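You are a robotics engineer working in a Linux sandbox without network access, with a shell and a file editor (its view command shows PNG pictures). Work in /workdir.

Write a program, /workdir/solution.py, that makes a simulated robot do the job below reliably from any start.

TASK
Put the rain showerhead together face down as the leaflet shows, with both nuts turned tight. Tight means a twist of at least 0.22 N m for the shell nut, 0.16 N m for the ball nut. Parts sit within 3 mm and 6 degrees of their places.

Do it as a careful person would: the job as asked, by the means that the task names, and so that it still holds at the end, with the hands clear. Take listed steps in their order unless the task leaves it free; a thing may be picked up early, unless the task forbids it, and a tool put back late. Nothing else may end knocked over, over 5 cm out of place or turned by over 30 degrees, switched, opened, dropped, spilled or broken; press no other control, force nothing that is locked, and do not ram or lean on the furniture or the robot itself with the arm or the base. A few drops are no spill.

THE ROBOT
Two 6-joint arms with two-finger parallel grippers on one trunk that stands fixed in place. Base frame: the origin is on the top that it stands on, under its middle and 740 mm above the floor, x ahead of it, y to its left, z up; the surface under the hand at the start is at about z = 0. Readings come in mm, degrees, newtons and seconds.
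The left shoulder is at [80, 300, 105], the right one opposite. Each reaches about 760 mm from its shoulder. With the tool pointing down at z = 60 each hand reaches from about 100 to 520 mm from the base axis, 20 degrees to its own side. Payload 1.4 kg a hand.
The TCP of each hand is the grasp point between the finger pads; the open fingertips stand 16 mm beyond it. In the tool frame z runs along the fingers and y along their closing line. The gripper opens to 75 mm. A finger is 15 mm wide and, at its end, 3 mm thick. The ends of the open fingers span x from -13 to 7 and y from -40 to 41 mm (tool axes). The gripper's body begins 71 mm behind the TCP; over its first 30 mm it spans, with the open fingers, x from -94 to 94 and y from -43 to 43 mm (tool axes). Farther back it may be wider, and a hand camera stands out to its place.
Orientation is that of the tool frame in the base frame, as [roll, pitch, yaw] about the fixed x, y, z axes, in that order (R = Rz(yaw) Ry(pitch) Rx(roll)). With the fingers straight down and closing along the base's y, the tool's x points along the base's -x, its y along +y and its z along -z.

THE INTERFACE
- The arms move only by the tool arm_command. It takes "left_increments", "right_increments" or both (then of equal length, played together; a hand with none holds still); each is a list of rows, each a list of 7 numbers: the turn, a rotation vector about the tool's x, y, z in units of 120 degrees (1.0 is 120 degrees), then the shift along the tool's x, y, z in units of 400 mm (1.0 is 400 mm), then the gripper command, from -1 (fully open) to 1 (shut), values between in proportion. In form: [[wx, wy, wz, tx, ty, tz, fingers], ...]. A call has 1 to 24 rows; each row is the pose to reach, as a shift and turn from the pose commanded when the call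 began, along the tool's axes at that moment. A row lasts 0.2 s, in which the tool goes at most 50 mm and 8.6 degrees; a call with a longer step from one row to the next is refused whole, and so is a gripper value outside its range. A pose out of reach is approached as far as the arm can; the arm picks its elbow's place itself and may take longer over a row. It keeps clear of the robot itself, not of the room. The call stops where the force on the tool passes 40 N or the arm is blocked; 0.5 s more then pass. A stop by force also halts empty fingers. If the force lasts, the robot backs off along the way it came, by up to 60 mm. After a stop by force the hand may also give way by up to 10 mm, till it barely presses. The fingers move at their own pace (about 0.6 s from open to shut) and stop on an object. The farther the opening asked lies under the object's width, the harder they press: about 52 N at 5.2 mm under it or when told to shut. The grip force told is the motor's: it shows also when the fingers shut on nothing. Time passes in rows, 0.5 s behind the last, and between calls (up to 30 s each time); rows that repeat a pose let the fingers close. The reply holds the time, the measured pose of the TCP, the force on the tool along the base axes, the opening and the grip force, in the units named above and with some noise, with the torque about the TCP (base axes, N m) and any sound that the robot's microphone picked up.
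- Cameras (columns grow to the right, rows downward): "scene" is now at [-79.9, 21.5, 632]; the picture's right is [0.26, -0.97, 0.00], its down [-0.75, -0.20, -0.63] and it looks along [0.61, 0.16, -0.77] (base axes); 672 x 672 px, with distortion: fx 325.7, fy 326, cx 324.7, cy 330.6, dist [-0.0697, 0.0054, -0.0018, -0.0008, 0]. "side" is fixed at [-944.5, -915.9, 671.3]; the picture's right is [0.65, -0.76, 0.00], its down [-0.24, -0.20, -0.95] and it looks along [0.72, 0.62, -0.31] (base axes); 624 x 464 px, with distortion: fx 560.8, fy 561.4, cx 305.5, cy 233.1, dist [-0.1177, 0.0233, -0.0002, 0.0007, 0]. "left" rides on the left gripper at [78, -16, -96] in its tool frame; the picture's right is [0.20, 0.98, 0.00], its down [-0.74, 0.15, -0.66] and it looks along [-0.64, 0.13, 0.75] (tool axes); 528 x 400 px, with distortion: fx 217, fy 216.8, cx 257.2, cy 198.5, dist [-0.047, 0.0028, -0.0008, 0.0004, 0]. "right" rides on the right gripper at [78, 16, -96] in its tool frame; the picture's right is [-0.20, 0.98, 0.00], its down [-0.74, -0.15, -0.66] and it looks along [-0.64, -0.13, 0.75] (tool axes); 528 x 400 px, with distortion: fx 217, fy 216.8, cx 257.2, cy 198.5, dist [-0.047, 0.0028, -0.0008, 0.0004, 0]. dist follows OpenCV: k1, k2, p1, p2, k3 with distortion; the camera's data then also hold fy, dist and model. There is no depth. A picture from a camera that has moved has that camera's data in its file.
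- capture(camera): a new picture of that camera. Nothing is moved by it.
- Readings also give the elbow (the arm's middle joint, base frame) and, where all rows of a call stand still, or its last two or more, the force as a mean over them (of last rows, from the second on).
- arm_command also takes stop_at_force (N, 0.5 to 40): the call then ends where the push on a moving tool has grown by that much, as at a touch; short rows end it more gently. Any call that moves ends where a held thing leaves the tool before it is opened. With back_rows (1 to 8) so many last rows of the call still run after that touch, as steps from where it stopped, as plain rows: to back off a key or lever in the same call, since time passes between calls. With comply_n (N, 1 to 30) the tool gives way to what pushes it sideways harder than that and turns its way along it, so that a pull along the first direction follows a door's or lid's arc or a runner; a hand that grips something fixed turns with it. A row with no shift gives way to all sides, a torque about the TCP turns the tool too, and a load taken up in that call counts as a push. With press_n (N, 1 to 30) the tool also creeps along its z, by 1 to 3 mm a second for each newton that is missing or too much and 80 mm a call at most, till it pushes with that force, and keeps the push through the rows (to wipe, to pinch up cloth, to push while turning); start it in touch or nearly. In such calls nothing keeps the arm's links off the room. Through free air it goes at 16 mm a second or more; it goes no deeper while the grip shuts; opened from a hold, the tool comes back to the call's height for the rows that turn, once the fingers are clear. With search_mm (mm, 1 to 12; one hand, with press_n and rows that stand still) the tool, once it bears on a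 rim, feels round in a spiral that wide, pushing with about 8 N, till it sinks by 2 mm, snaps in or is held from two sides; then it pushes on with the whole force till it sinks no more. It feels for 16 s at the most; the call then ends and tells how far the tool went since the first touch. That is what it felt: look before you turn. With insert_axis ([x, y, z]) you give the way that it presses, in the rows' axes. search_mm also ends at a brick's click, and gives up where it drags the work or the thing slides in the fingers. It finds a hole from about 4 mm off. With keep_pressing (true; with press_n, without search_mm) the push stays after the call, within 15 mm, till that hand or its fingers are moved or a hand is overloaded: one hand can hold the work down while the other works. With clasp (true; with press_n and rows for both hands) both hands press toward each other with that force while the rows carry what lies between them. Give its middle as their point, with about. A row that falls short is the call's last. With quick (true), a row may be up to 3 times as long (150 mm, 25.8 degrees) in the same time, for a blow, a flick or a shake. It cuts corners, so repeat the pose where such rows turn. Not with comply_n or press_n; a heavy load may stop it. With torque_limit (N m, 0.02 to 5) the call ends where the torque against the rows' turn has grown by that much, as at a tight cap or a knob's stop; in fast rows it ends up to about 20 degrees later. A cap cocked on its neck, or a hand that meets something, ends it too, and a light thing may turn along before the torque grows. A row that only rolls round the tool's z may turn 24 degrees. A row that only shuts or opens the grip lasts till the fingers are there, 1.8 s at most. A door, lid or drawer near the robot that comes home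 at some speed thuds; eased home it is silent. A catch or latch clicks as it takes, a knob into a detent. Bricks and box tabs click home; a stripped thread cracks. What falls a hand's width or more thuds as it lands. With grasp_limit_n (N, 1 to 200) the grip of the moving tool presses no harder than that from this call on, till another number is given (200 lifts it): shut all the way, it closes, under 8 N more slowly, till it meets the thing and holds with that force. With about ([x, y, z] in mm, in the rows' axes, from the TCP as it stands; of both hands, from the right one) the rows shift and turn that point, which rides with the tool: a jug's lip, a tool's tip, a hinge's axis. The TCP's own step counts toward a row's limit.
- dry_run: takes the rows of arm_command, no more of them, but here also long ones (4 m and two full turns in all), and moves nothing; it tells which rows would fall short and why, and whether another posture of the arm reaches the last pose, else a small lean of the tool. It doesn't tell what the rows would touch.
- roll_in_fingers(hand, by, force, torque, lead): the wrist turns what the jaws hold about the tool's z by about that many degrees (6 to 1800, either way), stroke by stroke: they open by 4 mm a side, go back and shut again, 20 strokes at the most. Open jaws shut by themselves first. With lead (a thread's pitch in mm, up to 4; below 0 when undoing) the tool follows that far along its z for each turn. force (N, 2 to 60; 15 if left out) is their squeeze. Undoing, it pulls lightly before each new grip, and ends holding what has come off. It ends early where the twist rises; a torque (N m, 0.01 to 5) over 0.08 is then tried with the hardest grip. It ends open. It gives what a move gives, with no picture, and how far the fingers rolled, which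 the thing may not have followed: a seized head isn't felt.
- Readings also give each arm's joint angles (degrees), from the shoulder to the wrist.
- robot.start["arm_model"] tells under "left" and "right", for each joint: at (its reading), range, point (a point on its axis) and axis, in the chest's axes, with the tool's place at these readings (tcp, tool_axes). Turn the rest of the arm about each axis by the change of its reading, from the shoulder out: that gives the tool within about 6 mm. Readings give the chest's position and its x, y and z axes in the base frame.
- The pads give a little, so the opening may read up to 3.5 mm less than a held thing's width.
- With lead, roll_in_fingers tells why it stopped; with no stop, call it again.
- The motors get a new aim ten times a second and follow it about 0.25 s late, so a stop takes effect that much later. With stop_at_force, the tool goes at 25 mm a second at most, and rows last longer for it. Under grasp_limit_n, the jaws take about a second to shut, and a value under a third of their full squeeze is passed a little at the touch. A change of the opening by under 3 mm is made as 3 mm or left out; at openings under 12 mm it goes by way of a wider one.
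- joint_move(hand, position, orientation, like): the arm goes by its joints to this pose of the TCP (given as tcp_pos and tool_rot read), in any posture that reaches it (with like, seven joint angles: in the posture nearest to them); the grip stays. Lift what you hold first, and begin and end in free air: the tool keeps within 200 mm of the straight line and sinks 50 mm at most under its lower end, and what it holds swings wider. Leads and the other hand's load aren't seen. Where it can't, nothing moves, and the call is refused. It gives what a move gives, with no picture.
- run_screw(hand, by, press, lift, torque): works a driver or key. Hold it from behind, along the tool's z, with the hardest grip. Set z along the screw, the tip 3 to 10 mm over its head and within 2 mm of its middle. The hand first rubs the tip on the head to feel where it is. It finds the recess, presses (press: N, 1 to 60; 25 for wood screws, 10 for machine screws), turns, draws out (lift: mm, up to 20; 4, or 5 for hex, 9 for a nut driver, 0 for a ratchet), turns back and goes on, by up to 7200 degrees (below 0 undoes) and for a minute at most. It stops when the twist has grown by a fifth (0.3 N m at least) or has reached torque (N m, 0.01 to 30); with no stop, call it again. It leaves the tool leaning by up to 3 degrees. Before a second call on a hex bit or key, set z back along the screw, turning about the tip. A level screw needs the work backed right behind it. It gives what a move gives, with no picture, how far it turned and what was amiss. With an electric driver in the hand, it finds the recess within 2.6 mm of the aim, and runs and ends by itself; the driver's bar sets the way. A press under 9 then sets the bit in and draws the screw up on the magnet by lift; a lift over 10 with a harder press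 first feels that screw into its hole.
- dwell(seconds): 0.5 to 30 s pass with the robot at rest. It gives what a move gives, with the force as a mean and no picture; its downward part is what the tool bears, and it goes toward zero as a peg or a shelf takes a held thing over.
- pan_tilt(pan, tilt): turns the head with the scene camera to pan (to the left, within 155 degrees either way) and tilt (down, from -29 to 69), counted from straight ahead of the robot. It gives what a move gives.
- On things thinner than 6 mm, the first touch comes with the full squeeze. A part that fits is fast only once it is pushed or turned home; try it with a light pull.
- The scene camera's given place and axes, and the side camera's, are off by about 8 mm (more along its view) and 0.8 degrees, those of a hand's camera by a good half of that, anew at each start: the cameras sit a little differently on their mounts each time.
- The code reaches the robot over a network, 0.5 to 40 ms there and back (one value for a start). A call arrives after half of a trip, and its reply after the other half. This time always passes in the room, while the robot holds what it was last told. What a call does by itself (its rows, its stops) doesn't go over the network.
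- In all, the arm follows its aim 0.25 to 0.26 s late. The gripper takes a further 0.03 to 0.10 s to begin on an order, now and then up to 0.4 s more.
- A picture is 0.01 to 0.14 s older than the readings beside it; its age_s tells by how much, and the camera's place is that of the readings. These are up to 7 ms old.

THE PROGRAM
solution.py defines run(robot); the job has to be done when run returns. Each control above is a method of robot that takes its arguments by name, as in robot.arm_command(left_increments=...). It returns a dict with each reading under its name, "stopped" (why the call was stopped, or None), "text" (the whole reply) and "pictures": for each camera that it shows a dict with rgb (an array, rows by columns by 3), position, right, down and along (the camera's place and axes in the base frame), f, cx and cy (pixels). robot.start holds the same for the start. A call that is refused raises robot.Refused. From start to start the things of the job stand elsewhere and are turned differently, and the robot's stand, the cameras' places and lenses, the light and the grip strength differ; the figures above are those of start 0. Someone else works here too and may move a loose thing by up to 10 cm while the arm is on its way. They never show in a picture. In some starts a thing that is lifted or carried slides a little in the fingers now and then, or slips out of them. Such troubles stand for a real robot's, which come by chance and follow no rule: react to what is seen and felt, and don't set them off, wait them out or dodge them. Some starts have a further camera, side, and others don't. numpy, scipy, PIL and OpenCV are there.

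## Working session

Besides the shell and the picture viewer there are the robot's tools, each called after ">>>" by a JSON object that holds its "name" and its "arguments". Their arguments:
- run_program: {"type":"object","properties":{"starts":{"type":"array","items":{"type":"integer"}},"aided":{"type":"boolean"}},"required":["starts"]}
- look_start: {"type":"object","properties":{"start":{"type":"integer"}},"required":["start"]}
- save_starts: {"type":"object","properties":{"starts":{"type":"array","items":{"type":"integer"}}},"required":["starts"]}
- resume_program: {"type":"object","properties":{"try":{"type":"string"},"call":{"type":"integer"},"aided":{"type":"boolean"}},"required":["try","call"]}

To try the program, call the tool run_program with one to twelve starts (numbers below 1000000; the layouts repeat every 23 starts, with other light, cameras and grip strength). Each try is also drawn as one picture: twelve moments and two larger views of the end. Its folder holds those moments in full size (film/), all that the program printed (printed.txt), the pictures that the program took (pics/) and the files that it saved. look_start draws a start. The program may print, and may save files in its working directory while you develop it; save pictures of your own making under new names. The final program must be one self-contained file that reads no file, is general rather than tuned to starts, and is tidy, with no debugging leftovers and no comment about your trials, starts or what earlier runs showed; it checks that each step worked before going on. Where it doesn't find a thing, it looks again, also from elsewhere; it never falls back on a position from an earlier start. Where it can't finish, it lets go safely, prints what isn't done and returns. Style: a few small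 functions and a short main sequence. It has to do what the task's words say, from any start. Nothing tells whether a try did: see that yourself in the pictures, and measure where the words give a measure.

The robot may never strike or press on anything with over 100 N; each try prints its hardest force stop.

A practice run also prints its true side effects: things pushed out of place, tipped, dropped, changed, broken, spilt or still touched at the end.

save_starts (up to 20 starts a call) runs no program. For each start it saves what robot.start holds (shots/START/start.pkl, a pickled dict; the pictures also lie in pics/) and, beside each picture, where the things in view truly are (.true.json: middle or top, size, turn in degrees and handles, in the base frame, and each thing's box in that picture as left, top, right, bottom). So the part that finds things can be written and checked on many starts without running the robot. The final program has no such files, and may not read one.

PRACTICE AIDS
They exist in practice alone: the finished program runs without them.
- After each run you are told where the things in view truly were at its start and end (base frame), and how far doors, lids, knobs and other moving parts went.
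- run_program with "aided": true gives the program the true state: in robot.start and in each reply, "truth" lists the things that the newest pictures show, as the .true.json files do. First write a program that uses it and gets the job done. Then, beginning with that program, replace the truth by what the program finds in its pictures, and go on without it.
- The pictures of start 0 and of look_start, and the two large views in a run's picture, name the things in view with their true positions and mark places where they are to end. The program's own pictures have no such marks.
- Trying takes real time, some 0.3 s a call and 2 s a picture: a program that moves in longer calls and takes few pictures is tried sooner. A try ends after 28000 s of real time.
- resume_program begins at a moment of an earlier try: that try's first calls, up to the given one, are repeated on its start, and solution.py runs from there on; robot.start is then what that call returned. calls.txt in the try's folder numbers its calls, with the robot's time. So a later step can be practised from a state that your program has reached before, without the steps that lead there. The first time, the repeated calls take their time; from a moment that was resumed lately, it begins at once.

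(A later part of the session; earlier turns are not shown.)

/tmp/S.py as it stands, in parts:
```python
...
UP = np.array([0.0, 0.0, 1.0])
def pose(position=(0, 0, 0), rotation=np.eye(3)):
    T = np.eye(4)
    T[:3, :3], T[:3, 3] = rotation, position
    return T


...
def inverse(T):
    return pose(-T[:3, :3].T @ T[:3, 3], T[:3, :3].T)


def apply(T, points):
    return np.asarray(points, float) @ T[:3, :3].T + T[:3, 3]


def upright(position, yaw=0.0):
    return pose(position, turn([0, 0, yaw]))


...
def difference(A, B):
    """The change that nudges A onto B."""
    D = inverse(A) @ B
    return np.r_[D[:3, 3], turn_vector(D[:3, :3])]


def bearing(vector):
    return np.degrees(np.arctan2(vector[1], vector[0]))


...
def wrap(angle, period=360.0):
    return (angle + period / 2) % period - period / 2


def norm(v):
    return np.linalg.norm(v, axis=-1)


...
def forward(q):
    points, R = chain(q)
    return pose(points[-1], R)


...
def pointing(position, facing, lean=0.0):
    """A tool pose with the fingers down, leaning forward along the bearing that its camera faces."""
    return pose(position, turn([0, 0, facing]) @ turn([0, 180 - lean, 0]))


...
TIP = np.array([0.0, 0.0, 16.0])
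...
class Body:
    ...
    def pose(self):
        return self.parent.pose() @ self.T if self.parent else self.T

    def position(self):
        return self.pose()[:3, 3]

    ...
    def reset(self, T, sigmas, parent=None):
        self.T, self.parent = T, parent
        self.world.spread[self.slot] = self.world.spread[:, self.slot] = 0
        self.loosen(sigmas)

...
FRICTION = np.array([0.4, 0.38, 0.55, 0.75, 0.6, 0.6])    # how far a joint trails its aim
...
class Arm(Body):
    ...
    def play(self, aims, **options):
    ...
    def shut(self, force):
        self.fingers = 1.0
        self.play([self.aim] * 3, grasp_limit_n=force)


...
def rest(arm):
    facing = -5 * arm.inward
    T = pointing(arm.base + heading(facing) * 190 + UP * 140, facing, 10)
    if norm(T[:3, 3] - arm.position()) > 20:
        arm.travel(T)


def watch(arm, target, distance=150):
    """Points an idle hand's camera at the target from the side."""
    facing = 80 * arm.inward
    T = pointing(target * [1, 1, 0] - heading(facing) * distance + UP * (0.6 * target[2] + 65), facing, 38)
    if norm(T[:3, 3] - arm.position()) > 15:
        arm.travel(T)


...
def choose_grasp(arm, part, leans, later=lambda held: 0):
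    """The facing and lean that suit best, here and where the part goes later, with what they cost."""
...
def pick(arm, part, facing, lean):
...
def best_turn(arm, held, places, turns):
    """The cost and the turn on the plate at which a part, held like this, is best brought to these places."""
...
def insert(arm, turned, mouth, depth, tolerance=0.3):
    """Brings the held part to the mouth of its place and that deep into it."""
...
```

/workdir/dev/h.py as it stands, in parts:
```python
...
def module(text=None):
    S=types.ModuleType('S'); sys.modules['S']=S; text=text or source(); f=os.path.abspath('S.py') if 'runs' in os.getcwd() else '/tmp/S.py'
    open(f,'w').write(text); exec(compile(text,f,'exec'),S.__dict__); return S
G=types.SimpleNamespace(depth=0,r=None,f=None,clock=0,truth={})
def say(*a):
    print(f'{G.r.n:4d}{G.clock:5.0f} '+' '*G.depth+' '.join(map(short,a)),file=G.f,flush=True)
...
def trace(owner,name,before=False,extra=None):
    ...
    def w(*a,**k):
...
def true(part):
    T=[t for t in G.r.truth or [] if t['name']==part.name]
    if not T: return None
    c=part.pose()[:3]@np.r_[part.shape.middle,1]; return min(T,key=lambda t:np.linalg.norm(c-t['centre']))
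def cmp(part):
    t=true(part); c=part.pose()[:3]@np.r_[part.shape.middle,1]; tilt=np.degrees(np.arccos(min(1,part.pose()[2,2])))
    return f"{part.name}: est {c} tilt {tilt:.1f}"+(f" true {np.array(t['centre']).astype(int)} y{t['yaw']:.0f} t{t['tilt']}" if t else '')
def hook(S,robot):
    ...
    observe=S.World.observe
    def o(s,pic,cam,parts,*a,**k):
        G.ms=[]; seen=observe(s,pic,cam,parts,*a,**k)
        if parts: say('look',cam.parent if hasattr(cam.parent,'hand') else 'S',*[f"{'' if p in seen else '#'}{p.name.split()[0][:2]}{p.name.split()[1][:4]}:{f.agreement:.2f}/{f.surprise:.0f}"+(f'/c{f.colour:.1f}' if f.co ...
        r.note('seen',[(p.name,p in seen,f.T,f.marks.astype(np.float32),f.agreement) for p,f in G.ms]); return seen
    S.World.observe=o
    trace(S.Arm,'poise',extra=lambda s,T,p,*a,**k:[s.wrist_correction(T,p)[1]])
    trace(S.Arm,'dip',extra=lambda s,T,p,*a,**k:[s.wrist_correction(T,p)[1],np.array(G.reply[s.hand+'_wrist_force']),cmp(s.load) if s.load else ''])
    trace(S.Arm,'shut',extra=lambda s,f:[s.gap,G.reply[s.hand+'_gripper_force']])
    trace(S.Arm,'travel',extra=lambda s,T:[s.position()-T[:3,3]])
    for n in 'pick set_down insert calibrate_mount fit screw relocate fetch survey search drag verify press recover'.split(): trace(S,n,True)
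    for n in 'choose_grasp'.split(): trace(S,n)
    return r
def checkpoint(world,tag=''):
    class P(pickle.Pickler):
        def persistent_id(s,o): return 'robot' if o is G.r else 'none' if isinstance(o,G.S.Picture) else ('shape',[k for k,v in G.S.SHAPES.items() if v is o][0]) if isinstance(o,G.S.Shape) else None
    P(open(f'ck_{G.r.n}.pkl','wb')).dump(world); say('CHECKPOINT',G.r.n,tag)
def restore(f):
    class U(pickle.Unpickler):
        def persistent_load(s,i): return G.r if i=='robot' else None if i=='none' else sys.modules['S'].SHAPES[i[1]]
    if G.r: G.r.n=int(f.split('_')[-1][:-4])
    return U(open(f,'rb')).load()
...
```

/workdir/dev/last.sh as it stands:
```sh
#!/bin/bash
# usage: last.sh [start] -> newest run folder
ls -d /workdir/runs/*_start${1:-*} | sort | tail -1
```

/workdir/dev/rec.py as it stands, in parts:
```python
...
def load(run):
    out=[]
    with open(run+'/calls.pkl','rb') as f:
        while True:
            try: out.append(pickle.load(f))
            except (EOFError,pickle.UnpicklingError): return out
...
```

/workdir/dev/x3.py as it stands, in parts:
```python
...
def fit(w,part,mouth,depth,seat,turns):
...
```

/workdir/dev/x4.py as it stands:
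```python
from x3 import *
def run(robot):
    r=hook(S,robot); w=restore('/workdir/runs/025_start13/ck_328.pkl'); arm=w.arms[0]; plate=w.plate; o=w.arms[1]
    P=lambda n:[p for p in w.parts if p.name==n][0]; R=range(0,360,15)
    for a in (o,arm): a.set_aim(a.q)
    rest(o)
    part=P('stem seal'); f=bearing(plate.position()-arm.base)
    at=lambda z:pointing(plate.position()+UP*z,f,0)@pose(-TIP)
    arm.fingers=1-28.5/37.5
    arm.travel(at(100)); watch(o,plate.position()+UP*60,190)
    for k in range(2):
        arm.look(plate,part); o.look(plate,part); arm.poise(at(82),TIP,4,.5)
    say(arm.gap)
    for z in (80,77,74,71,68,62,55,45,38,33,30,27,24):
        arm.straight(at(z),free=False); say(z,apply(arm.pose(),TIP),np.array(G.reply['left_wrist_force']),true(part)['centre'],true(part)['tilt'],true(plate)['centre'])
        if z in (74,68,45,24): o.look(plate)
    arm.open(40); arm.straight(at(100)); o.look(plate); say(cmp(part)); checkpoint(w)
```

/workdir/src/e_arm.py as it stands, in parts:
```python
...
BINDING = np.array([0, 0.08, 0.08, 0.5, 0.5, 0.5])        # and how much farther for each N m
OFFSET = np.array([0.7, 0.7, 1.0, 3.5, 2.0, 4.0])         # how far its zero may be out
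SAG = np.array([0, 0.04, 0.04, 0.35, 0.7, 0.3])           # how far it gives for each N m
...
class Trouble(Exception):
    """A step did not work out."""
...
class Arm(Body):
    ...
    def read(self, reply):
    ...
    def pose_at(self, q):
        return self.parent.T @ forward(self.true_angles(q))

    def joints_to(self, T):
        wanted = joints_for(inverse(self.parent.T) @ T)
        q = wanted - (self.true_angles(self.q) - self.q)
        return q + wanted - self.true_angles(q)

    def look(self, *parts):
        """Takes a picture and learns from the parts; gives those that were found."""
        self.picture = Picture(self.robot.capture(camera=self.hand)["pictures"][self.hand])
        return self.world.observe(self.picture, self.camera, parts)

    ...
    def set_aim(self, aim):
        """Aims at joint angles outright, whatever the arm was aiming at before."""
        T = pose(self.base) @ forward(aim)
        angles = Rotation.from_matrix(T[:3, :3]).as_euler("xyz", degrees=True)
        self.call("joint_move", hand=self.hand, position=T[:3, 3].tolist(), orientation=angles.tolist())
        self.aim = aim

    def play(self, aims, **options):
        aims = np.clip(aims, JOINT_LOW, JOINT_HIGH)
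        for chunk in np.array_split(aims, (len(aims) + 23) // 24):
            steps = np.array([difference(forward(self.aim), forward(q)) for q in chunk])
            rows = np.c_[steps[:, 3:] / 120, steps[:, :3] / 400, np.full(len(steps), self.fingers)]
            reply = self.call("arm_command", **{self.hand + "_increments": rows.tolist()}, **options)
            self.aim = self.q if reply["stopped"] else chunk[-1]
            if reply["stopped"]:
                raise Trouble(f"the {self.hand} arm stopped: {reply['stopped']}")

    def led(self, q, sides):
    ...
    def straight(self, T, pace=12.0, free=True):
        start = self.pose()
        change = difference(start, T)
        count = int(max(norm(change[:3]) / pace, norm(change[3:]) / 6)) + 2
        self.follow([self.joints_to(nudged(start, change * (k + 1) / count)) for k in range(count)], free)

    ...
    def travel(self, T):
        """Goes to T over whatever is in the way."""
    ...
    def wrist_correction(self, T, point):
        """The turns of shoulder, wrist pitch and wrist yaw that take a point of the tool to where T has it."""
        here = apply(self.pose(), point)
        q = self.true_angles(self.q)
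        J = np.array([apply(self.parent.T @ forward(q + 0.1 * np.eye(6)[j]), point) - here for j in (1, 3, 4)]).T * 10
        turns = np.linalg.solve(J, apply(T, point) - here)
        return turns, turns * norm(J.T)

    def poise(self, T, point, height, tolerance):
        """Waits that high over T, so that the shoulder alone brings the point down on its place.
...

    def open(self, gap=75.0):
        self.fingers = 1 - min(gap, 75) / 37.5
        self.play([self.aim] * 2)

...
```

>>> {"name": "resume_program", "arguments": {"try": "025_start13", "call": 328, "aided": true}}

```text
start 13: the program crashed; ended at 464 s after 5 calls; force stops 0; side effects: none; picture: runs/026_start13/film.png
truly, at the start (base frame, mm): face plate middle [418.0, 245.0, 38.0], turned -14.0 degrees; nozzle pad middle [269.0, 127.0, 10.0], turned 145.0 degrees; nozzle pad middle [332.0, -129.0, 10.0], turned 88.0 degrees; nozzle pad middle [211.0, -151.0, 10.0], turned -127.0 degrees; nozzle pad middle [562.0, 162.0, 10.0], turned 153.0 degrees; nozzle pad middle [393.0, -59.0, 10.0], turned -95.0 degrees; nozzle pad middle [522.0, -162.0, 10.0], turned 8.0 degrees; jet ring middle [492.0, -71.0, 4.0], turned 59.0 degrees; spreader disc middle [204.0, 500.0, 7.0], turned 125.0 degrees; stem seal middle [201.0, 232.0, 4.0], turned 120.0 degrees; back shell middle [553.0, 727.0, 17.0], turned 141.0 degrees; flow limiter middle [373.0, -234.0, 6.0], turned -136.0 degrees; ball seat middle [120.0, 149.0, 5.0], turned -25.0 degrees; ball joint middle [408.0, 361.0, 20.0], turned 119.0 degrees; inlet strainer middle [548.0, 304.0, 8.0], turned -42.0 degrees; shell nut middle [227.0, 347.0, 5.0], turned 40.0 degrees
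truly, at the end (base frame, mm): face plate middle [228.0, -4.0, 38.0], turned -66.0 degrees; nozzle pad middle [208.0, 42.0, 13.0], turned 115.0 degrees; nozzle pad middle [178.0, 1.0, 13.0], turned 174.0 degrees; nozzle pad middle [198.0, -43.0, 13.0], turned -126.0 degrees; nozzle pad middle [257.0, 36.0, 13.0], turned 54.0 degrees; nozzle pad middle [248.0, -50.0, 13.0], turned -67.0 degrees; nozzle pad middle [277.0, -10.0, 13.0], turned -6.0 degrees; spreader disc middle [228.0, -4.0, 19.0], turned -6.0 degrees; stem seal middle [228.0, -4.0, 78.0], turned 38.0 degrees; back shell middle [553.0, 727.0, 17.0], turned 141.0 degrees; flow limiter middle [373.0, -234.0, 6.0], turned -136.0 degrees; ball seat middle [120.0, 149.0, 5.0], turned -25.0 degrees; ball joint middle [408.0, 361.0, 20.0], turned 119.0 degrees; inlet strainer middle [548.0, 304.0, 8.0], turned -42.0 degrees; shell nut middle [227.0, 347.0, 5.0], turned 40.0 degrees; ball nut middle [548.0, 569.0, 16.0], turned 2.0 degrees
Traceback (most recent call last):
  File "/workdir/dev/x4.py", line 10, in run
    arm.travel(at(100)); watch(o,plate.position()+UP*60,190)
                         ~~~~~^^^^^^^^^^^^^^^^^^^^^^^^^^^^^^
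  File "/workdir/runs/026_start13/S.py", line 862, in watch
    arm.travel(T)
    ~~~~~~~~~~^^^
  File "/workdir/dev/h.py", line 30, in w
    try: r=fn(*a,**k)
           ~~^^^^^^^^
  File "/workdir/runs/026_start13/S.py", line 781, in travel
    self.follow([q for a, b in legs for q in eased(a, b, 0.5 if self.load else 1)])
    ~~~~~~~~~~~^^^^^^^^^^^^^^^^^^^^^^^^^^^^^^^^^^^^^^^^^^^^^^^^^^^^^^^^^^^^^^^^^^^^
  File "/workdir/dev/h.py", line 57, in fo
    q0,a0=s.q,s.aim; res=follow(s,path,free,**k)
                         ~~~~~~^^^^^^^^^^^^^^^^^
  File "/workdir/runs/026_start13/S.py", line 747, in follow
    self.play(aims + aims[-1:], quick=True)
    ~~~~~~~~~^^^^^^^^^^^^^^^^^^^^^^^^^^^^^^
  File "/workdir/runs/026_start13/S.py", line 732, in play
    reply = self.call("arm_command", **{self.hand + "_increments": rows.tolist()}, **options)
  File "/workdir/dev/h.py", line 50, in c
    G.reply=rep=call(s,control,**k); G.clock=rep['clock']
                ~~~~^^^^^^^^^^^^^^^
  File "/workdir/runs/026_start13/S.py", line 715, in call
    reply = getattr(self.robot, control)(**arguments)
  File "/workdir/dev/rec.py", line 17, in call
    r=fn(**kw)
Refused: row 4 steps farther than a row can; nothing moved
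```

```bash
cd /workdir && cut -c1-200 $(dev/last.sh)/trace.txt
```

```text
 331  462  TEXT right hand out of reach, approached as far as the arm can: row 3 (row 3: the arm would meet the robot's body; short by 6.0 mm and 3.0 degrees)
 331  462 travel R [ 249.3 -316.6  140. ] = None [1] [-49.4  98.4 -63.9]
 332  464 travel L [228.1  -2.4 116.1] = None [1] [ 0.1 -1.  -7.2]
 333  464 !travel Refused('row 4 steps farther than a row can; nothing moved')
```

```bash
cd /workdir && cat > /tmp/a.py <<'E'
import sys; sys.path.insert(0,'/workdir/dev')
from h import *
from rec import load
S=module()
for run,ns in (('025',(291,292,293,298,299,300,328)),('026',(329,330,331,332))):
  for e in load(f'/workdir/runs/{run}_start13'):
    if e['n'] in ns and isinstance(e['data'],dict) and 'reply' in e['data']:
        r=e['data']['reply']
        if 'clock' in r: print(e['n'],e['name'],'R',np.array(r['right_tcp_pos']),np.array(r['right_joint angles']),'L',np.array(r['left_tcp_pos']),np.array(r['left_joint angles']))
    if e['n'] in ns and e['name']=='move': d=e['data']; print('   move',d['hand'],d['q0'],'aim',d['aim'],'q',d['q'],len(d['path']))
E
python /tmp/a.py
```

```text
291 arm_command R [ 249.6 -314.3  140.5] [ -5.  -14.8   0.  113.1  74.5  88.6  -2.4] L [215.3 -29.4 122.4] [66.  26.8  0.  71.5 77.5 91.7 -3.3]
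   move left [-24.9 -16.2 133.6  59.   -2.4 -37.2] aim [-66.3  28.   70.8  77.6  -1.5   4.3] q [-66.   26.7  71.5  77.5  -1.8   3.3] 18
292 arm_command R [ 237.9 -219.7  176.9] [ 15.1 -22.7   0.  110.9  74.9  72.9 -25.3] L [215.2 -29.  122.4] [66.  26.8  0.  71.5 77.5 91.7 -3.3]
   move right [ -5.  -14.8 113.   74.6  -1.4  -2.5] aim [ 30.6 -32.5 135.1  52.3 -29.8 -43.8] q [ 15.1 -22.7 110.8  74.9 -17.1 -25.3] 16
298 arm_command R [ 238.9 -218.6  176.4] [ 15.1 -22.8   0.  111.   74.5  72.3 -26.4] L [215.7 -28.7 104.5] [65.9 25.9  0.  76.7 72.7 91.9 -3.4]
   move left [-65.9  25.9  76.7  72.6  -1.8   3.5] aim [-66.1  26.   76.7  72.4  -2.4   3.5] q [-65.9  25.9  76.7  72.6  -1.9   3.4] 4
299 arm_command R [ 238.9 -218.6  176.4] [ 15.1 -22.8   0.  111.   74.5  72.3 -26.4] L [215.5 -28.7  99.3] [65.9 26.8  0.  76.7 72.7 91.8 -3.4]
   move left [-65.9  25.9  76.7  72.6  -1.9   3.4] aim [-66.1  28.8  76.7  72.4  -2.    3.5] q [-65.9  26.8  76.6  72.7  -1.8   3.5] 3
300 arm_command R [ 238.9 -218.5  176.4] [ 15.1 -22.8   0.  111.   74.5  72.3 -26.4] L [217.  -29.6 109.1] [65.7 24.7  0.  77.3 71.8 91.6 -3.6]
   move left [-65.9  26.8  76.6  72.7  -1.8   3.5] aim [-65.3  24.5  78.3  71.1  -0.9   4.6] q [-65.7  24.8  77.2  71.8  -1.6   3.6] 2
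329 joint_move R [ 239.  -218.7  176.4] [ 15.1 -22.7   0.  111.   74.5  72.3 -26.3] L [217.2 -29.6 127.3] [65.4 26.   0.  71.3 77.3 90.9 -3.7]
330 joint_move R [ 239.  -218.8  176.4] [ 15.1 -22.7   0.  111.   74.5  72.3 -26.3] L [217.2 -29.4 127.4] [65.3 25.9  0.  71.4 77.3 90.9 -3.7]
331 arm_command R [ 199.8 -219.2   76.5] [ 17.4 -24.8   0.  134.7  61.5  70.5 -29.2] L [217.2 -29.5 127.5] [65.3 25.9  0.  71.4 77.3 90.9 -3.7]
   move right [ 15.1 -22.7 111.   74.5 -17.6 -26.4] aim [ -0.8 -17.1 137.2  60.4  -4.2  -6.6] q [ 17.4 -24.8 134.7  61.5 -19.5 -29.1] 7
332 arm_command R [ 200.7 -218.8   76.6] [ 17.4 -24.8   0.  134.7  61.2  70.5 -29. ] L [232.3 -24.  112.4] [63.4 28.1  0.  71.8 76.6 92.1 -3.8]
   move left [-65.4  26.   71.3  77.3  -1.    3.7] aim [-63.1  29.1  72.8  75.9  -2.6   3.8] q [-63.4  28.2  71.8  76.6  -2.1   3.8] 2
```

```bash
cd /workdir && python - <<'E'
p='src/e_arm.py'; s=open(p).read()
s=s.replace('''            self.aim = self.q if reply["stopped"] else chunk[-1]
            if reply["stopped"]:
                raise Trouble(f"the {self.hand} arm stopped: {reply['stopped']}")
''','''            self.aim = chunk[-1]
            if reply["stopped"] or "out of reach" in reply["text"]:
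                self.set_aim(self.q)
                raise Trouble(f"the {self.hand} arm stopped: {reply['stopped'] or 'out of reach'}")
''')
open(p,'w').write(s)
E
sed -i 's/for a in (o,arm): a.set_aim(a.q)/for a in (o,arm): a.set_aim(a.q); a.lead=np.array([-FRICTION,FRICTION])/; s/^    rest(o)$//; s/; watch(o,plate.position()+UP\*60,190)//' dev/x4.py
```

```text
(no output)
```

>>> {"name": "resume_program", "arguments": {"try": "025_start13", "call": 328, "aided": true}}

```text
start 13: the program crashed; ended at 490 s after 29 calls; force stops 1, the hardest at 40 N; side effects: rain seal is still touched; picture: runs/027_start13/film.png
truly, at the start (base frame, mm): face plate middle [418.0, 245.0, 38.0], turned -14.0 degrees; nozzle pad middle [269.0, 127.0, 10.0], turned 145.0 degrees; nozzle pad middle [332.0, -129.0, 10.0], turned 88.0 degrees; nozzle pad middle [211.0, -151.0, 10.0], turned -127.0 degrees; nozzle pad middle [562.0, 162.0, 10.0], turned 153.0 degrees; nozzle pad middle [393.0, -59.0, 10.0], turned -95.0 degrees; nozzle pad middle [522.0, -162.0, 10.0], turned 8.0 degrees; jet ring middle [492.0, -71.0, 4.0], turned 59.0 degrees; spreader disc middle [204.0, 500.0, 7.0], turned 125.0 degrees; stem seal middle [201.0, 232.0, 4.0], turned 120.0 degrees; back shell middle [553.0, 727.0, 17.0], turned 141.0 degrees; flow limiter middle [373.0, -234.0, 6.0], turned -136.0 degrees; ball seat middle [120.0, 149.0, 5.0], turned -25.0 degrees; ball joint middle [408.0, 361.0, 20.0], turned 119.0 degrees; inlet strainer middle [548.0, 304.0, 8.0], turned -42.0 degrees; shell nut middle [227.0, 347.0, 5.0], turned 40.0 degrees
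truly, at the end (base frame, mm): face plate middle [228.0, -3.0, 38.0], turned -66.0 degrees; nozzle pad middle [208.0, 42.0, 13.0], turned 115.0 degrees; nozzle pad middle [178.0, 1.0, 13.0], turned 174.0 degrees; nozzle pad middle [198.0, -43.0, 13.0], turned -126.0 degrees; nozzle pad middle [257.0, 36.0, 13.0], turned 54.0 degrees; nozzle pad middle [248.0, -50.0, 13.0], turned -67.0 degrees; nozzle pad middle [277.0, -9.0, 13.0], turned -6.0 degrees; spreader disc middle [228.0, -3.0, 19.0], turned -6.0 degrees; stem seal middle [228.0, -3.0, 46.0], turned 37.0 degrees; back shell middle [553.0, 727.0, 17.0], turned 141.0 degrees; flow limiter middle [373.0, -234.0, 6.0], turned -136.0 degrees; ball seat middle [120.0, 149.0, 5.0], turned -25.0 degrees; inlet strainer middle [548.0, 304.0, 8.0], turned -42.0 degrees; shell nut middle [227.0, 347.0, 5.0], turned 40.0 degrees; ball nut middle [548.0, 569.0, 16.0], turned 2.0 degrees
Traceback (most recent call last):
  File "/workdir/dev/x4.py", line 17, in run
    arm.open(40); arm.straight(at(100)); o.look(plate); say(cmp(part)); checkpoint(w)
    ~~~~~~~~^^^^
  File "/workdir/runs/027_start13/S.py", line 818, in open
    self.play([self.aim] * 2)
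    ~~~~~~~~~^^^^^^^^^^^^^^^^
  File "/workdir/runs/027_start13/S.py", line 736, in play
    raise Trouble(f"the {self.hand} arm stopped: {reply['stopped'] or 'out of reach'}")
S.Trouble: the left arm stopped: stopped in row 2 (left hand): the force on the tool passed its limit at 40 N (the readings are from after the stop); the commanded pose is now the measured one
```

```bash
cd /workdir && cut -c1-200 $(dev/last.sh)/trace.txt
```

```text
 331  463 travel L [228.1  -2.4 116.1] = None [1] [-0.2  0.4 -1.5]
 332  463 look L faplat:0.67/3 stseal:0.89/1
 333  463 look R faplat:0.74/1 stseal:0.90/0
 336  468 poise L [228.2  -2.4  98.1] [ 0.  0. 16.] 4 0.50 = None [3] [ 2.1  0.2 -0.3]
 337  468 look L faplat:0.69/1 stseal:0.90/1
 338  468 look R faplat:0.78/1 stseal:0.83/0
 338  468 poise L [228.2  -2.4  98.1] [ 0.  0. 16.] 4 0.50 = None [0] [ 1.9 -0.   0. ]
 338  468 28.20
 339  469 80 [227.4  -3.5  82.8] [ 1.  -3.   3.2] (228.00,-4.00,78.00) 1 (228.00,-4.00,38.00)
 340  471 77 [227.5  -3.2  81.2] [ 3.1 -7.3  7.5] (228.00,-4.00,78.00) 1 (228.00,-4.00,38.00)
 341  472 74 [227.2  -2.9  79.6] [ 2.3 -6.2 11.7] (228.00,-3.00,76.00) 1 (228.00,-4.00,38.00)
 342  472 look R faplat:0.74/1
 343  473 71 [227.2  -2.8  79.1] [ 1.8 -5.5 11.7] (228.00,-3.00,76.00) 1 (228.00,-4.00,38.00)
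 344  475 68 [227.   -2.8  79. ] [ 2.5 -5.7 12.9] (228.00,-3.00,76.00) 1 (228.00,-4.00,38.00)
 345  475 look R faplat:0.78/1
 346  476 62 [226.8  -2.5  76.5] [ 2.2 -5.4 15.3] (228.00,-3.00,74.00) 2 (228.00,-4.00,38.00)
 347  478 55 [226.8  -2.5  75.5] [ 2.  -4.4 17.9] (228.00,-3.00,73.00) 3 (228.00,-3.00,38.00)
 348  480 45 [227.   -2.7  69.7] [ 0.2 -0.9 16.7] (228.00,-3.00,68.00) 3 (228.00,-3.00,38.00)
 349  480 look R faplat:0.74/1
 350  481 38 [227.1  -2.7  63.7] [-0.3 -0.4 16.8] (228.00,-3.00,62.00) 3 (228.00,-3.00,38.00)
 351  483 33 [227.2  -2.8  59.7] [-0.8 -0.4 16.9] (228.00,-3.00,57.00) 3 (228.00,-3.00,38.00)
 352  485 30 [227.2  -2.7  57.1] [-0.3 -0.6 16.5] (228.00,-3.00,54.00) 3 (228.00,-3.00,38.00)
 353  487 27 [227.2  -2.9  54.9] [-0.4  0.8 17.5] (228.00,-3.00,52.00) 3 (228.00,-3.00,38.00)
 354  488 24 [227.1  -2.7  51.2] [-0.5  0.1 16.1] (228.00,-3.00,48.00) 3 (228.00,-3.00,38.00)
 355  488 look R faplat:0.62/1
 356  489 TEXT stops so far: 1, the hardest at 40 N
 356  489 TEXT stopped in row 2 (left hand): the force on the tool passed its limit at 40 N (the readings are from after the stop); the commanded pose is now the measured one
 357  490 TEXT stops so far: 1, the hardest at 40 N
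```

```bash
cd /workdir
cat > /tmp/a.py <<'E'
import sys; sys.path.insert(0,'/workdir/dev')
from h import *
from rec import load
S=module(); np.set_printoptions(precision=2)
for e in load(f'/workdir/runs/027_start13'):
    if isinstance(e['data'],dict) and 'reply' in e['data'] and 'clock' in e['data']['reply']:
        r=e['data']['reply']
        if e['n']>=356: print(e['n'],r['left_tcp_pos'],r['left_wrist_force'],r['left_finger_gap'])
    if e['name']=='move' and e['n']>335:
        d=e['data']; q=d['q']; T=S.forward(q)
        J=np.array([S.difference(T,S.forward(q+s)) for s in np.eye(6)*.01]).T*100
        J=np.vstack([T[:3,:3]@J[:3]*57.3/1000,T[:3,:3]@J[3:]])
        tau=-J.T@np.r_[r['left_wrist_force'],r['left_moment']]
        print(e['n'],'lead',d['aim']-q,'tau',tau, r['left_tcp_pos'][2])
E
python /tmp/a.py
```

```text
336 lead [ 0.03 -0.06 -0.03 -0.55 -0.01  0.02] tau [ 0.02 -0.31 -0.23 -0.06 -0.02 -0.02] 104.6
339 lead [ 0.12  0.2   1.24 -0.88  0.44  0.12] tau [ 0.19  1.07  1.43  0.64 -0.04  0.  ] 103.5
340 lead [ 0.15  0.28  1.5  -1.19 -0.11  0.13] tau [ 0.18  2.51  3.51  1.64 -0.02  0.04] 102.1
341 lead [ 0.19  1.52  1.76 -1.57 -0.12  0.09] tau [ 0.31  3.9   4.08  1.14 -0.1  -0.  ] 100.4
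343 lead [ 0.13  1.75  2.1  -1.94 -0.15  0.06] tau [ 0.36  3.91  3.91  0.97 -0.11 -0.01] 100.3
344 lead [ 0.17  1.92  2.53 -2.43 -0.16  0.1 ] tau [ 0.16  4.3   4.28  1.03 -0.06 -0.02] 100.2
346 lead [ 0.13  2.73  2.23 -2.33 -0.21  0.09] tau [ 0.19  5.14  4.81  0.94 -0.03  0.  ] 97.8
347 lead [ 0.15  3.62  2.41 -2.68 -0.15  0.12] tau [ 0.07  5.96  5.16  0.62  0.04 -0.01] 97.0
348 lead [ 0.15  4.22  2.56 -3.02 -0.08  0.13] tau [ 0.08  5.51  3.92 -0.29 -0.01 -0.01] 91.3
350 lead [ 0.12  4.46  2.46 -3.05 -0.1   0.12] tau [ 0.14  5.6   3.84 -0.39 -0.04  0.03] 85.3
351 lead [ 0.14  4.35  2.66 -3.33 -0.1   0.04] tau [ 0.32  5.6   3.75 -0.49 -0.11  0.02] 80.5
352 lead [ 0.11  4.44  2.6  -3.35 -0.11  0.04] tau [ 0.17  5.43  3.72 -0.44 -0.05  0.03] 77.8
353 lead [ 0.12  4.38  2.83 -3.63 -0.11  0.05] tau [-0.04  5.78  3.63 -0.73  0.03  0.01] 75.5
354 lead [ 0.14  4.28  2.78 -3.68 -0.09  0.08] tau [ 0.14  5.33  3.47 -0.56 -0.06  0.01] 71.7
356 [229.1, -25.5, 68.8] [-0.1, -1.7, 2.7] 40.3
357 [228.9, -25.5, 69.1] [-1.4, 1.6, 1.8] 40.3
```

```bash
cd /workdir && python - <<'E'
p='src/e_arm.py'; s=open(p).read()
s=s.replace('''OFFSET = np''','''STIFFNESS = np.repeat([1.4, 0.175], 3)                    # N m for each degree short of its aim
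OFFSET = np''',1)
s=s.replace('''    def open(self''','''    def pressing(self, q, point, force):
        """The aim at which a point of the tool, held up at q, presses down with that force."""
        heights = [apply(self.pose_at(q + step), point)[2] for step in np.eye(7, 6)]
        return q - force * np.degrees(np.subtract(heights[:6], heights[6])) / 1000 / STIFFNESS

    def press(self, T, point, force):
        """Goes straight down to T, presses there and eases off; gives the height left."""
        self.straight(T, 5, free=False)
        self.play(np.linspace(self.aim, self.pressing(self.joints_to(T), point, force), 6)[[1, 2, 3, 4, 5, 5]])
        left = (apply(self.pose(), point) - apply(T, point))[2]
        self.play(np.linspace(self.aim, self.q, 4)[1:])
        return left

    def open(self''',1)
open(p,'w').write(s)
p='dev/h.py'; s=open(p).read()
s=s.replace("    trace(S.Arm,'shut'","    trace(S.Arm,'press',extra=lambda s,T,p,*a,**k:[s.wrist_correction(T,p)[1],cmp(s.load) if s.load else ''])\n    trace(S.Arm,'shut'")
s+='''def refresh(part):
    t=[t for t in G.r.truth if t['name']==part.name]
    if t and np.linalg.norm(np.subtract(t[0]['centre'][:2],part.position()[:2]))>15: part.reset(G.S.upright(np.array(t[0]['centre'])*[1,1,0],t[0]['yaw']),[1,1,.1,.05,.05,2]); say('refreshed',part)
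'''
open(p,'w').write(s)
E
cat > dev/x4.py <<'E'
from x3 import *
def run(robot):
    r=hook(S,robot); w=restore('/workdir/runs/025_start13/ck_328.pkl'); arm=w.arms[0]; plate=w.plate; o=w.arms[1]
    P=lambda n:[p for p in w.parts if p.name==n][0]; R=range(0,360,15)
    for a in (o,arm): a.set_aim(a.q); a.lead=np.array([-FRICTION,FRICTION])
    part=P('stem seal'); f=bearing(plate.position()-arm.base)
    at=lambda z:pointing(plate.position()+UP*z,f,0)@pose(-TIP)
    arm.fingers=1-28.5/37.5
    arm.travel(at(100))
    for k in range(2):
        arm.look(plate,part); o.look(plate,part); arm.poise(at(84),TIP,4,.8)
    arm.press(at(32),TIP,25); say(cmp(part),cmp(plate))
    arm.open(45); arm.straight(at(100)); part.reset(upright(UP*25),[.5,.5,3,1,1,1],plate); o.look(plate,part); arm.look(plate,part); say(cmp(part)); checkpoint(w)
    old=S.watch; S.watch=lambda a,t,d=0:old(a,t,210)
    try: fit(w,P('back shell'),(0,0,56),8,(0,0,13),R)
    except Trouble: refresh(P('back shell')); fit(w,P('back shell'),(0,0,56),8,(0,0,13),R)
    part=P('shell nut'); mouth=UP*76; rest(o)
    cost,facing,lean=S.choose_grasp(arm,part,(0,),lambda held:S.best_turn(arm,held,[mouth,mouth+UP*20],R)[0])
    S.pick(arm,part,facing,lean); say(cmp(part),'held',part.T[:3,3])
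    c,turned=S.best_turn(arm,part.T,[mouth,mouth+UP*20],R)
    at=lambda p:plate.pose()@upright((0,0,0),turned)@pose(p)@inverse(part.T)
    arm.travel(at(mouth+UP*20)); S.watch(o,plate.position()+mouth*UP,150)
    arm.look(plate,part); checkpoint(w)
    S.insert(arm,turned,mouth,8); say(cmp(plate))
    arm.press(at(UP*54),part.T[:3,3],4); o.look(plate,part); say(cmp(part)); checkpoint(w)
E
```

```text
(no output)
```

>>> {"name": "resume_program", "arguments": {"try": "025_start13", "call": 328, "aided": true}}

```text
start 13: the program ran to its end; ended at 617 s after 109 calls; force stops 0; side effects: rain nut is still touched; picture: runs/028_start13/film.png
truly, at the start (base frame, mm): face plate middle [418.0, 245.0, 38.0], turned -14.0 degrees; nozzle pad middle [269.0, 127.0, 10.0], turned 145.0 degrees; nozzle pad middle [332.0, -129.0, 10.0], turned 88.0 degrees; nozzle pad middle [211.0, -151.0, 10.0], turned -127.0 degrees; nozzle pad middle [562.0, 162.0, 10.0], turned 153.0 degrees; nozzle pad middle [393.0, -59.0, 10.0], turned -95.0 degrees; nozzle pad middle [522.0, -162.0, 10.0], turned 8.0 degrees; jet ring middle [492.0, -71.0, 4.0], turned 59.0 degrees; spreader disc middle [204.0, 500.0, 7.0], turned 125.0 degrees; stem seal middle [201.0, 232.0, 4.0], turned 120.0 degrees; back shell middle [553.0, 727.0, 17.0], turned 141.0 degrees; flow limiter middle [373.0, -234.0, 6.0], turned -136.0 degrees; ball seat middle [120.0, 149.0, 5.0], turned -25.0 degrees; ball joint middle [408.0, 361.0, 20.0], turned 119.0 degrees; inlet strainer middle [548.0, 304.0, 8.0], turned -42.0 degrees; shell nut middle [227.0, 347.0, 5.0], turned 40.0 degrees
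truly, at the end (base frame, mm): face plate middle [229.0, -4.0, 38.0], turned -66.0 degrees; nozzle pad middle [208.0, 42.0, 13.0], turned 115.0 degrees; nozzle pad middle [179.0, 1.0, 13.0], turned 174.0 degrees; nozzle pad middle [198.0, -44.0, 13.0], turned -126.0 degrees; nozzle pad middle [257.0, 36.0, 13.0], turned 54.0 degrees; nozzle pad middle [248.0, -50.0, 13.0], turned -67.0 degrees; nozzle pad middle [277.0, -10.0, 13.0], turned -6.0 degrees; spreader disc middle [228.0, -4.0, 19.0], turned -6.0 degrees; stem seal middle [228.0, -4.0, 30.0], turned 38.0 degrees; back shell middle [229.0, -4.0, 31.0], turned 34.0 degrees; flow limiter middle [373.0, -234.0, 6.0], turned -136.0 degrees; ball seat middle [120.0, 149.0, 5.0], turned -25.0 degrees; ball joint middle [408.0, 361.0, 20.0], turned 119.0 degrees; shell nut middle [229.0, -4.0, 60.0], turned -75.0 degrees; ball nut middle [548.0, 569.0, 16.0], turned 2.0 degrees
```

```bash
cd /workdir && cut -c1-200 $(dev/last.sh)/trace.txt
```

```text
 331  463 travel L [228.1  -2.4 116.1] = None [1] [-0.2  0.4 -1.5]
 332  463 look L faplat:0.67/3 stseal:0.89/1
 333  463 look R faplat:0.74/1 stseal:0.90/0
 334  464 poise L [228.2  -2.4 100.1] [ 0.  0. 16.] 4 0.80 = None [1] [ 2.6  0.3 -0. ]
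 335  464 look L faplat:0.68/3 stseal:0.90/0
 336  464 look R faplat:0.77/1 stseal:0.83/0
 336  464 poise L [228.3  -2.4 100.1] [ 0.  0. 16.] 4 0.80 = None [0] [ 2.3 -0.2 -0.1]
 339  470 press L [228.3  -2.4  48.1] [ 0.  0. 16.] 25 = -0.18 [3] [ 1.6 -0.9 -0.3] 
 339  470 stem seal: est [228.2  -2.6  78.2] tilt 0.6 true [228  -3  30] y38 t0 face plate: est [228.3  -2.5  38.1] tilt 0.1 true [228  -4  38] y-66 t0
 342  474 look R faplat:0.71/2 stseal:0.87/1
 343  474 look L faplat:0.74/2 stseal:0.84/0
 343  474 stem seal: est [227.8  -2.3  29.6] tilt 0.6 true [228  -3  30] y38 t0
 343  474 CHECKPOINT 343 
 344  476 travel R [ 249.3 -316.6  140. ] = None [1] [ 0.7  0.4 -1. ]
 344  476 choose_grasp L back_shell (15,0,25,35,45) . = (18.73,40.90,45) [0]
 344  476 >pick L back_shell 40.90 45
 345  482  travel L [546.5 721.6  60. ] = None [1] [0.5 3.1 1.1]
 346  482  look L bashel:0.44/6
 349  487  poise L [548.7 723.9  40.8] [ 3.8  0.  16. ] 6 3 = None [3] [5.9 1.8 0.4]
 350  487  look L bashel:0.51/4
 350  487  poise L [549.4 724.5  39.7] [ 3.8  0.  16. ] 6 1 = None [0] [8.5 0.2 0.4]
 351  489  dip L [549.4 724.5  39. ] [ 3.8  0.  16. ] = 6.87 [1] [ 7.  -0.1  0.3] [-1.  -0.5  3.3] 
 352  490  dip L [549.4 724.5  39. ] [ 3.8  0.  16. ] = 0.08 [1] [ 0.1 -0.1  0.1] [-1.1 -1.3  2.1] 
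 353  492  shut L 40 = None [1] 40.60 32.30
 355  493  look L bashel:0.68/7
 355  493 back shell: est [553.6 727.2  23. ] tilt 0.6 true [549 723  23] y141 t2 held [20.2 -0.5 34.8]
 358  506 travel L [224.4   5.8 115.3] = None [3] [ 0.3  3.1 -5.5]
 359  510 travel R [ 191.8 -209.2   98.7] = None [1] [-1.2 -2.5 -1.2]
 360  510 look L faplat:0.50/3 bashel:0.57/5
 360  510 >insert L 105 [ 0.  0. 56.] 8
 361  511  poise L [225.2   5.3  95.4] [20.5 -0.4 34.6] 4 3 = None [1] [ 2.6 -2.1 -0.1]
 362  511  look L faplat:0.57/4 bashel:0.58/1 nopad:0.73/2 spdisc:0.94/1/c0.7
 363  511  look R faplat:0.68/3 bashel:0.71/22 #nopad:0.62/2/c0.3 #nopad:0.74/1/c0.1 #nopad:0.64/2/c0.1 #spdisc:0.85/4/c0.4 stseal:0.50/3/c0.7
 366  516  poise L [225.1   5.7  95.6] [20.4 -0.2 34.9] 4 0.30 = None [3] [ 1.9 -0.2 -0.2]
 367  518  dip L [225.1   5.7  95.6] [20.4 -0.2 34.9] 10 = -2.40 [1] [-2.2 -0.6 -0.8] [-3.   7.3  4.7] back shell: est [227.5  -2.1  71.2] tilt 0.6 true [228  -4  71] y36 t3
 368  519  poise L [225.1   5.7  95.6] [20.4 -0.2 34.9] 4 3 = None [1] [ 4.7 -0.4  0.2]
 369  519  look L faplat:0.61/13 bashel:0.59/1 nopad:0.70/3 nopad:0.71/3 spdisc:0.91/5/c0.7
 370  519  look R faplat:0.59/2 bashel:0.55/8 #nopad:0.62/1/c0.3 #nopad:0.78/0/c0.1 #nopad:0.69/0/c0.2 #spdisc:0.83/3/c0.4 stseal:0.59/1
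 371  522  poise L [224.9   6.   95.8] [20.4  0.2 35.2] 4 0.30 = None [1] [ 4.4  0.3 -0.1]
 372  523  dip L [224.9   6.   95.8] [20.4  0.2 35.2] 10 = -2.32 [1] [-2.2 -0.2 -0.8] [-2.9  7.3  3.5] back shell: est [227.7  -2.1  71.3] tilt 0.6 true [228  -4  71] y36 t3
 374  526  poise L [224.9   6.   95.8] [20.4  0.2 35.2] 4 3 = None [2] [ 2.   0.3 -0.2]
 375  526  look L faplat:0.52/5 bashel:0.58/1 nopad:0.68/2 nopad:0.60/0 spdisc:0.92/3/c0.7
 376  526  look R faplat:0.71/3 bashel:0.60/7 #nopad:0.64/2/c0.2 #nopad:0.66/0/c0.1 #nopad:0.68/1/c0.2 #spdisc:0.83/3/c0.3 stseal:0.56/0
 384  540  poise L [225.2   6.2  95.8] [20.4  0.2 35.2] 4 0.30 = None [8] [2.1 0.3 0.2]
 385  542  dip L [225.2   6.2  95.8] [20.4  0.2 35.2] 10 = -1.80 [1] [-2.2  0.8 -0.6] [-3.9  7.   3.9] back shell: est [228.3  -2.8  71.8] tilt 0.5 true [229  -5  71] y36 t3
 386  543  poise L [225.2   6.2  95.8] [20.4  0.2 35.2] 4 3 = None [1] [ 4.6  0.8 -0.1]
 387  543  look L faplat:0.44/2 bashel:0.55/1 nopad:0.74/1 nopad:0.69/1 spdisc:0.90/1/c0.7
 388  543  look R faplat:0.68/2 bashel:0.59/8 #nopad:0.66/3/c0.3 #nopad:0.76/0/c0.1 #nopad:0.64/0/c0.2 #spdisc:0.84/4/c0.4 stseal:0.65/0
 396  557  poise L [225.8   6.8  95.7] [20.4 -0.1 35.2] 4 0.30 = None [8] [ 4.2  0.2 -0.5]
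 397  559  dip L [225.8   6.8  95.7] [20.4 -0.1 35.2] 10 = -11.55 [1] [-11.9   0.3  -1.1] [-1.3  2.4 -1.1] back shell: est [227.6  -1.2  62. ] tilt 2.4 true [228  -3  61] y35 t5
 397  559 face plate: est [228.9  -1.7  38.1] tilt 0.1 true [228  -4  38] y-66 t0
 398  560 back shell: est [228.1  -1.1  38. ] tilt 0.4 true [228  -3  37] y34 t3
 399  560 look R faplat:0.74/2 bashel:0.71/9
 400  562 dip L [225.6   6.9  52.8] [20.4 -0.  35.3] 6 = 1.17 [1] [ 2.2 -2.  -0.3] [-4.1  7.5  6. ] back shell: est [228.1  -1.3  31.7] tilt 1.4 true [229  -4  32] y34 t1
 401  562 look R faplat:0.73/1 bashel:0.90/9
 402  563 back shell: est [228.4  -1.7  32.8] tilt 1.1 true [229  -5  31] y34 t0
 404  565 look L faplat:0.72/6 bashel:0.74/1
 405  565 look R faplat:0.65/1 bashel:0.80/10
 405  565 DONE back shell: est [229.3  -2.4  32. ] tilt 0.8 true [229  -5  31] y34 t0 [ 0.2  0.  14.4] face plate: est [229.   -2.2  38.1] tilt 0.1 true [229  -4  38] y-66 t0
 406  566 CHECKPOINT 406 back shell
 407  570 travel R [ 249.3 -316.6  140. ] = None [1] [ 0.  -0.3 -0.9]
 407  570 choose_grasp L shell_nut (0) . = (4.49,60.78,0) [0]
 407  570 >pick L shell_nut 60.78 0
 408  574  travel L [226.3 347.1  56. ] = None [1] [ 3.  -0.8  0.2]
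 409  574  look L bajoin:0.74/10
 409  574  look L shnut:0.90/0
 410  576  poise L [227.2 346.3  18.5] [ 0.  0. 16.] 6 3 = None [1] [6.9 2.  0.6]
 411  576  look L shnut:0.79/1
 413  580  poise L [227.2 346.6  18.6] [ 0.  0. 16.] 6 1 = None [2] [6.5 0.7 0.4]
 414  581  dip L [227.2 346.6  17.9] [ 0.  0. 16.] = -0.83 [1] [-0.9  0.5  0.2] [-4.5 -0.8  1.1] 
 415  584  shut L 30 = None [1] 41.00 32.30
 417  585  look L shnut:0.84/1
 417  585 shell nut: est [227.5 346.7  41.4] tilt 1.5 true [227 346  42] y40 t0 held [-0.2 -0.  17.3]
 419  592 travel L [229.2  -2.2 113.3] = None [2] [-1.7  0.5 -0.4]
 420  596 travel R [ 192.5 -208.9  110.6] = None [1] [-1.1 -1.4 -1. ]
 421  596 look L faplat:0.81/3 shnut:0.81/2
 421  596 CHECKPOINT 421 
 421  596 >insert L 345 [ 0.  0. 76.] 8
 422  597  poise L [229.   -2.6  93.4] [ 0.1  0.  17.4] 4 3 = None [1] [1.9 1.5 0.7]
 423  597  look L faplat:0.76/3 shnut:0.76/2 bashel:0.72/2
 424  597  look R #faplat:0.53/45 shnut:0.61/3 bashel:0.80/3
 432  611  poise L [229.1  -2.8  93.3] [ 0.3 -0.  17.2] 4 0.30 = None [8] [ 3.4  0.4 -0.1]
 433  613  dip L [229.1  -2.8  93.3] [ 0.3 -0.  17.2] 10 = -9.09 [1] [-8.9  1.3 -0.4] [-1.8  2.4 -0.6] shell nut: est [228.7  -3.1  72.1] tilt 1.4 true [228  -4  73] y-75 t2
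 433  613 face plate: est [228.7  -2.6  38.1] tilt 0.1 true [229  -4  38] y-66 t0
 436  617 press L [229.1  -2.8  71.3] [ 0.3 -0.  17.2] 4 = -0.44 [3] [0.  1.1 0.3] shell nut: est [229.4  -3.4  59.1] tilt 0.3 true [229  -4  60] y-75 t0
 437  617 look R #faplat:0.63/51 shnut:0.73/1
 437  617 shell nut: est [229.2  -3.3  59.3] tilt 0.3 true [229  -4  60] y-75 t0
 437  617 CHECKPOINT 437 
```

```bash
cd /workdir && cat > dev/x4.py <<'E'
from x3 import *
def run(robot):
    r=hook(S,robot); w=restore('/workdir/runs/028_start13/ck_437.pkl'); arm=w.arms[0]; plate=w.plate; o=w.arms[1]
    part=arm.load; f0=bearing(plate.position()-arm.base); z=apply(arm.pose(),TIP)[2]
    at=lambda tw,z:pointing(plate.position()*[1,1,0]+UP*z,f0+tw,0)@pose(-TIP)
    tw=wrap(bearing(-arm.pose()[:3,0])-f0); say(tw,arm.q)
    def go(a,b,z,F=0):
        qs=[arm.joints_to(at(t,z)) for t in np.linspace(a,b,int(abs(a-b)/10)+2)]
        sides=np.sign(np.diff(qs,axis=0)); aims=[arm.led(q,s)+arm.pressing(q,TIP,F)-q for q,s in zip(qs[1:],sides)]
        arm.play(aims+aims[-1:],quick=True); t=true(part); p=true(plate)
        say(b,apply(arm.pose(),TIP),'lag',(arm.aim-arm.q)[5],'F',np.array(G.reply['left_wrist_force']),'Mz',G.reply['left_moment'][2],arm.gap,'nut',np.array(t['centre']).astype(int),int(t['yaw']),t['tilt'],'plate',np.array(p['centre'][:2]).astype(int),int(p['yaw']))
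    for k in range(7):
        while tw>-95:
            b=max(tw-50,-100); go(tw,b,z,3); tw=b
        arm.open(54); z=true(part)['centre'][2]-3
        go(tw,100,z); tw=100; arm.shut(15)
        if k<5: checkpoint(w)
E
```

```text
(no output)
```

>>> {"name": "resume_program", "arguments": {"try": "028_start13", "call": 437, "aided": true}}

```text
start 13: the program ran to its end; ended at 725 s after 47 calls; force stops 0; side effects: rain nut is still touched; picture: runs/029_start13/film.png
truly, at the start (base frame, mm): face plate middle [418.0, 245.0, 38.0], turned -14.0 degrees; nozzle pad middle [269.0, 127.0, 10.0], turned 145.0 degrees; nozzle pad middle [332.0, -129.0, 10.0], turned 88.0 degrees; nozzle pad middle [211.0, -151.0, 10.0], turned -127.0 degrees; nozzle pad middle [562.0, 162.0, 10.0], turned 153.0 degrees; nozzle pad middle [393.0, -59.0, 10.0], turned -95.0 degrees; nozzle pad middle [522.0, -162.0, 10.0], turned 8.0 degrees; jet ring middle [492.0, -71.0, 4.0], turned 59.0 degrees; spreader disc middle [204.0, 500.0, 7.0], turned 125.0 degrees; stem seal middle [201.0, 232.0, 4.0], turned 120.0 degrees; back shell middle [553.0, 727.0, 17.0], turned 141.0 degrees; flow limiter middle [373.0, -234.0, 6.0], turned -136.0 degrees; ball seat middle [120.0, 149.0, 5.0], turned -25.0 degrees; ball joint middle [408.0, 361.0, 20.0], turned 119.0 degrees; inlet strainer middle [548.0, 304.0, 8.0], turned -42.0 degrees; shell nut middle [227.0, 347.0, 5.0], turned 40.0 degrees
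truly, at the end (base frame, mm): face plate middle [228.0, -4.0, 38.0], turned -67.0 degrees; nozzle pad middle [209.0, 42.0, 13.0], turned 114.0 degrees; nozzle pad middle [179.0, 2.0, 13.0], turned 173.0 degrees; nozzle pad middle [198.0, -43.0, 13.0], turned -127.0 degrees; nozzle pad middle [258.0, 36.0, 13.0], turned 53.0 degrees; nozzle pad middle [247.0, -50.0, 13.0], turned -68.0 degrees; nozzle pad middle [277.0, -10.0, 13.0], turned -7.0 degrees; spreader disc middle [228.0, -4.0, 19.0], turned -7.0 degrees; stem seal middle [228.0, -3.0, 30.0], turned 37.0 degrees; back shell middle [228.0, -3.0, 31.0], turned 37.0 degrees; flow limiter middle [373.0, -234.0, 6.0], turned -136.0 degrees; ball seat middle [120.0, 149.0, 5.0], turned -25.0 degrees; ball joint middle [408.0, 361.0, 20.0], turned 119.0 degrees; shell nut middle [228.0, -4.0, 55.0], turned 76.0 degrees
```

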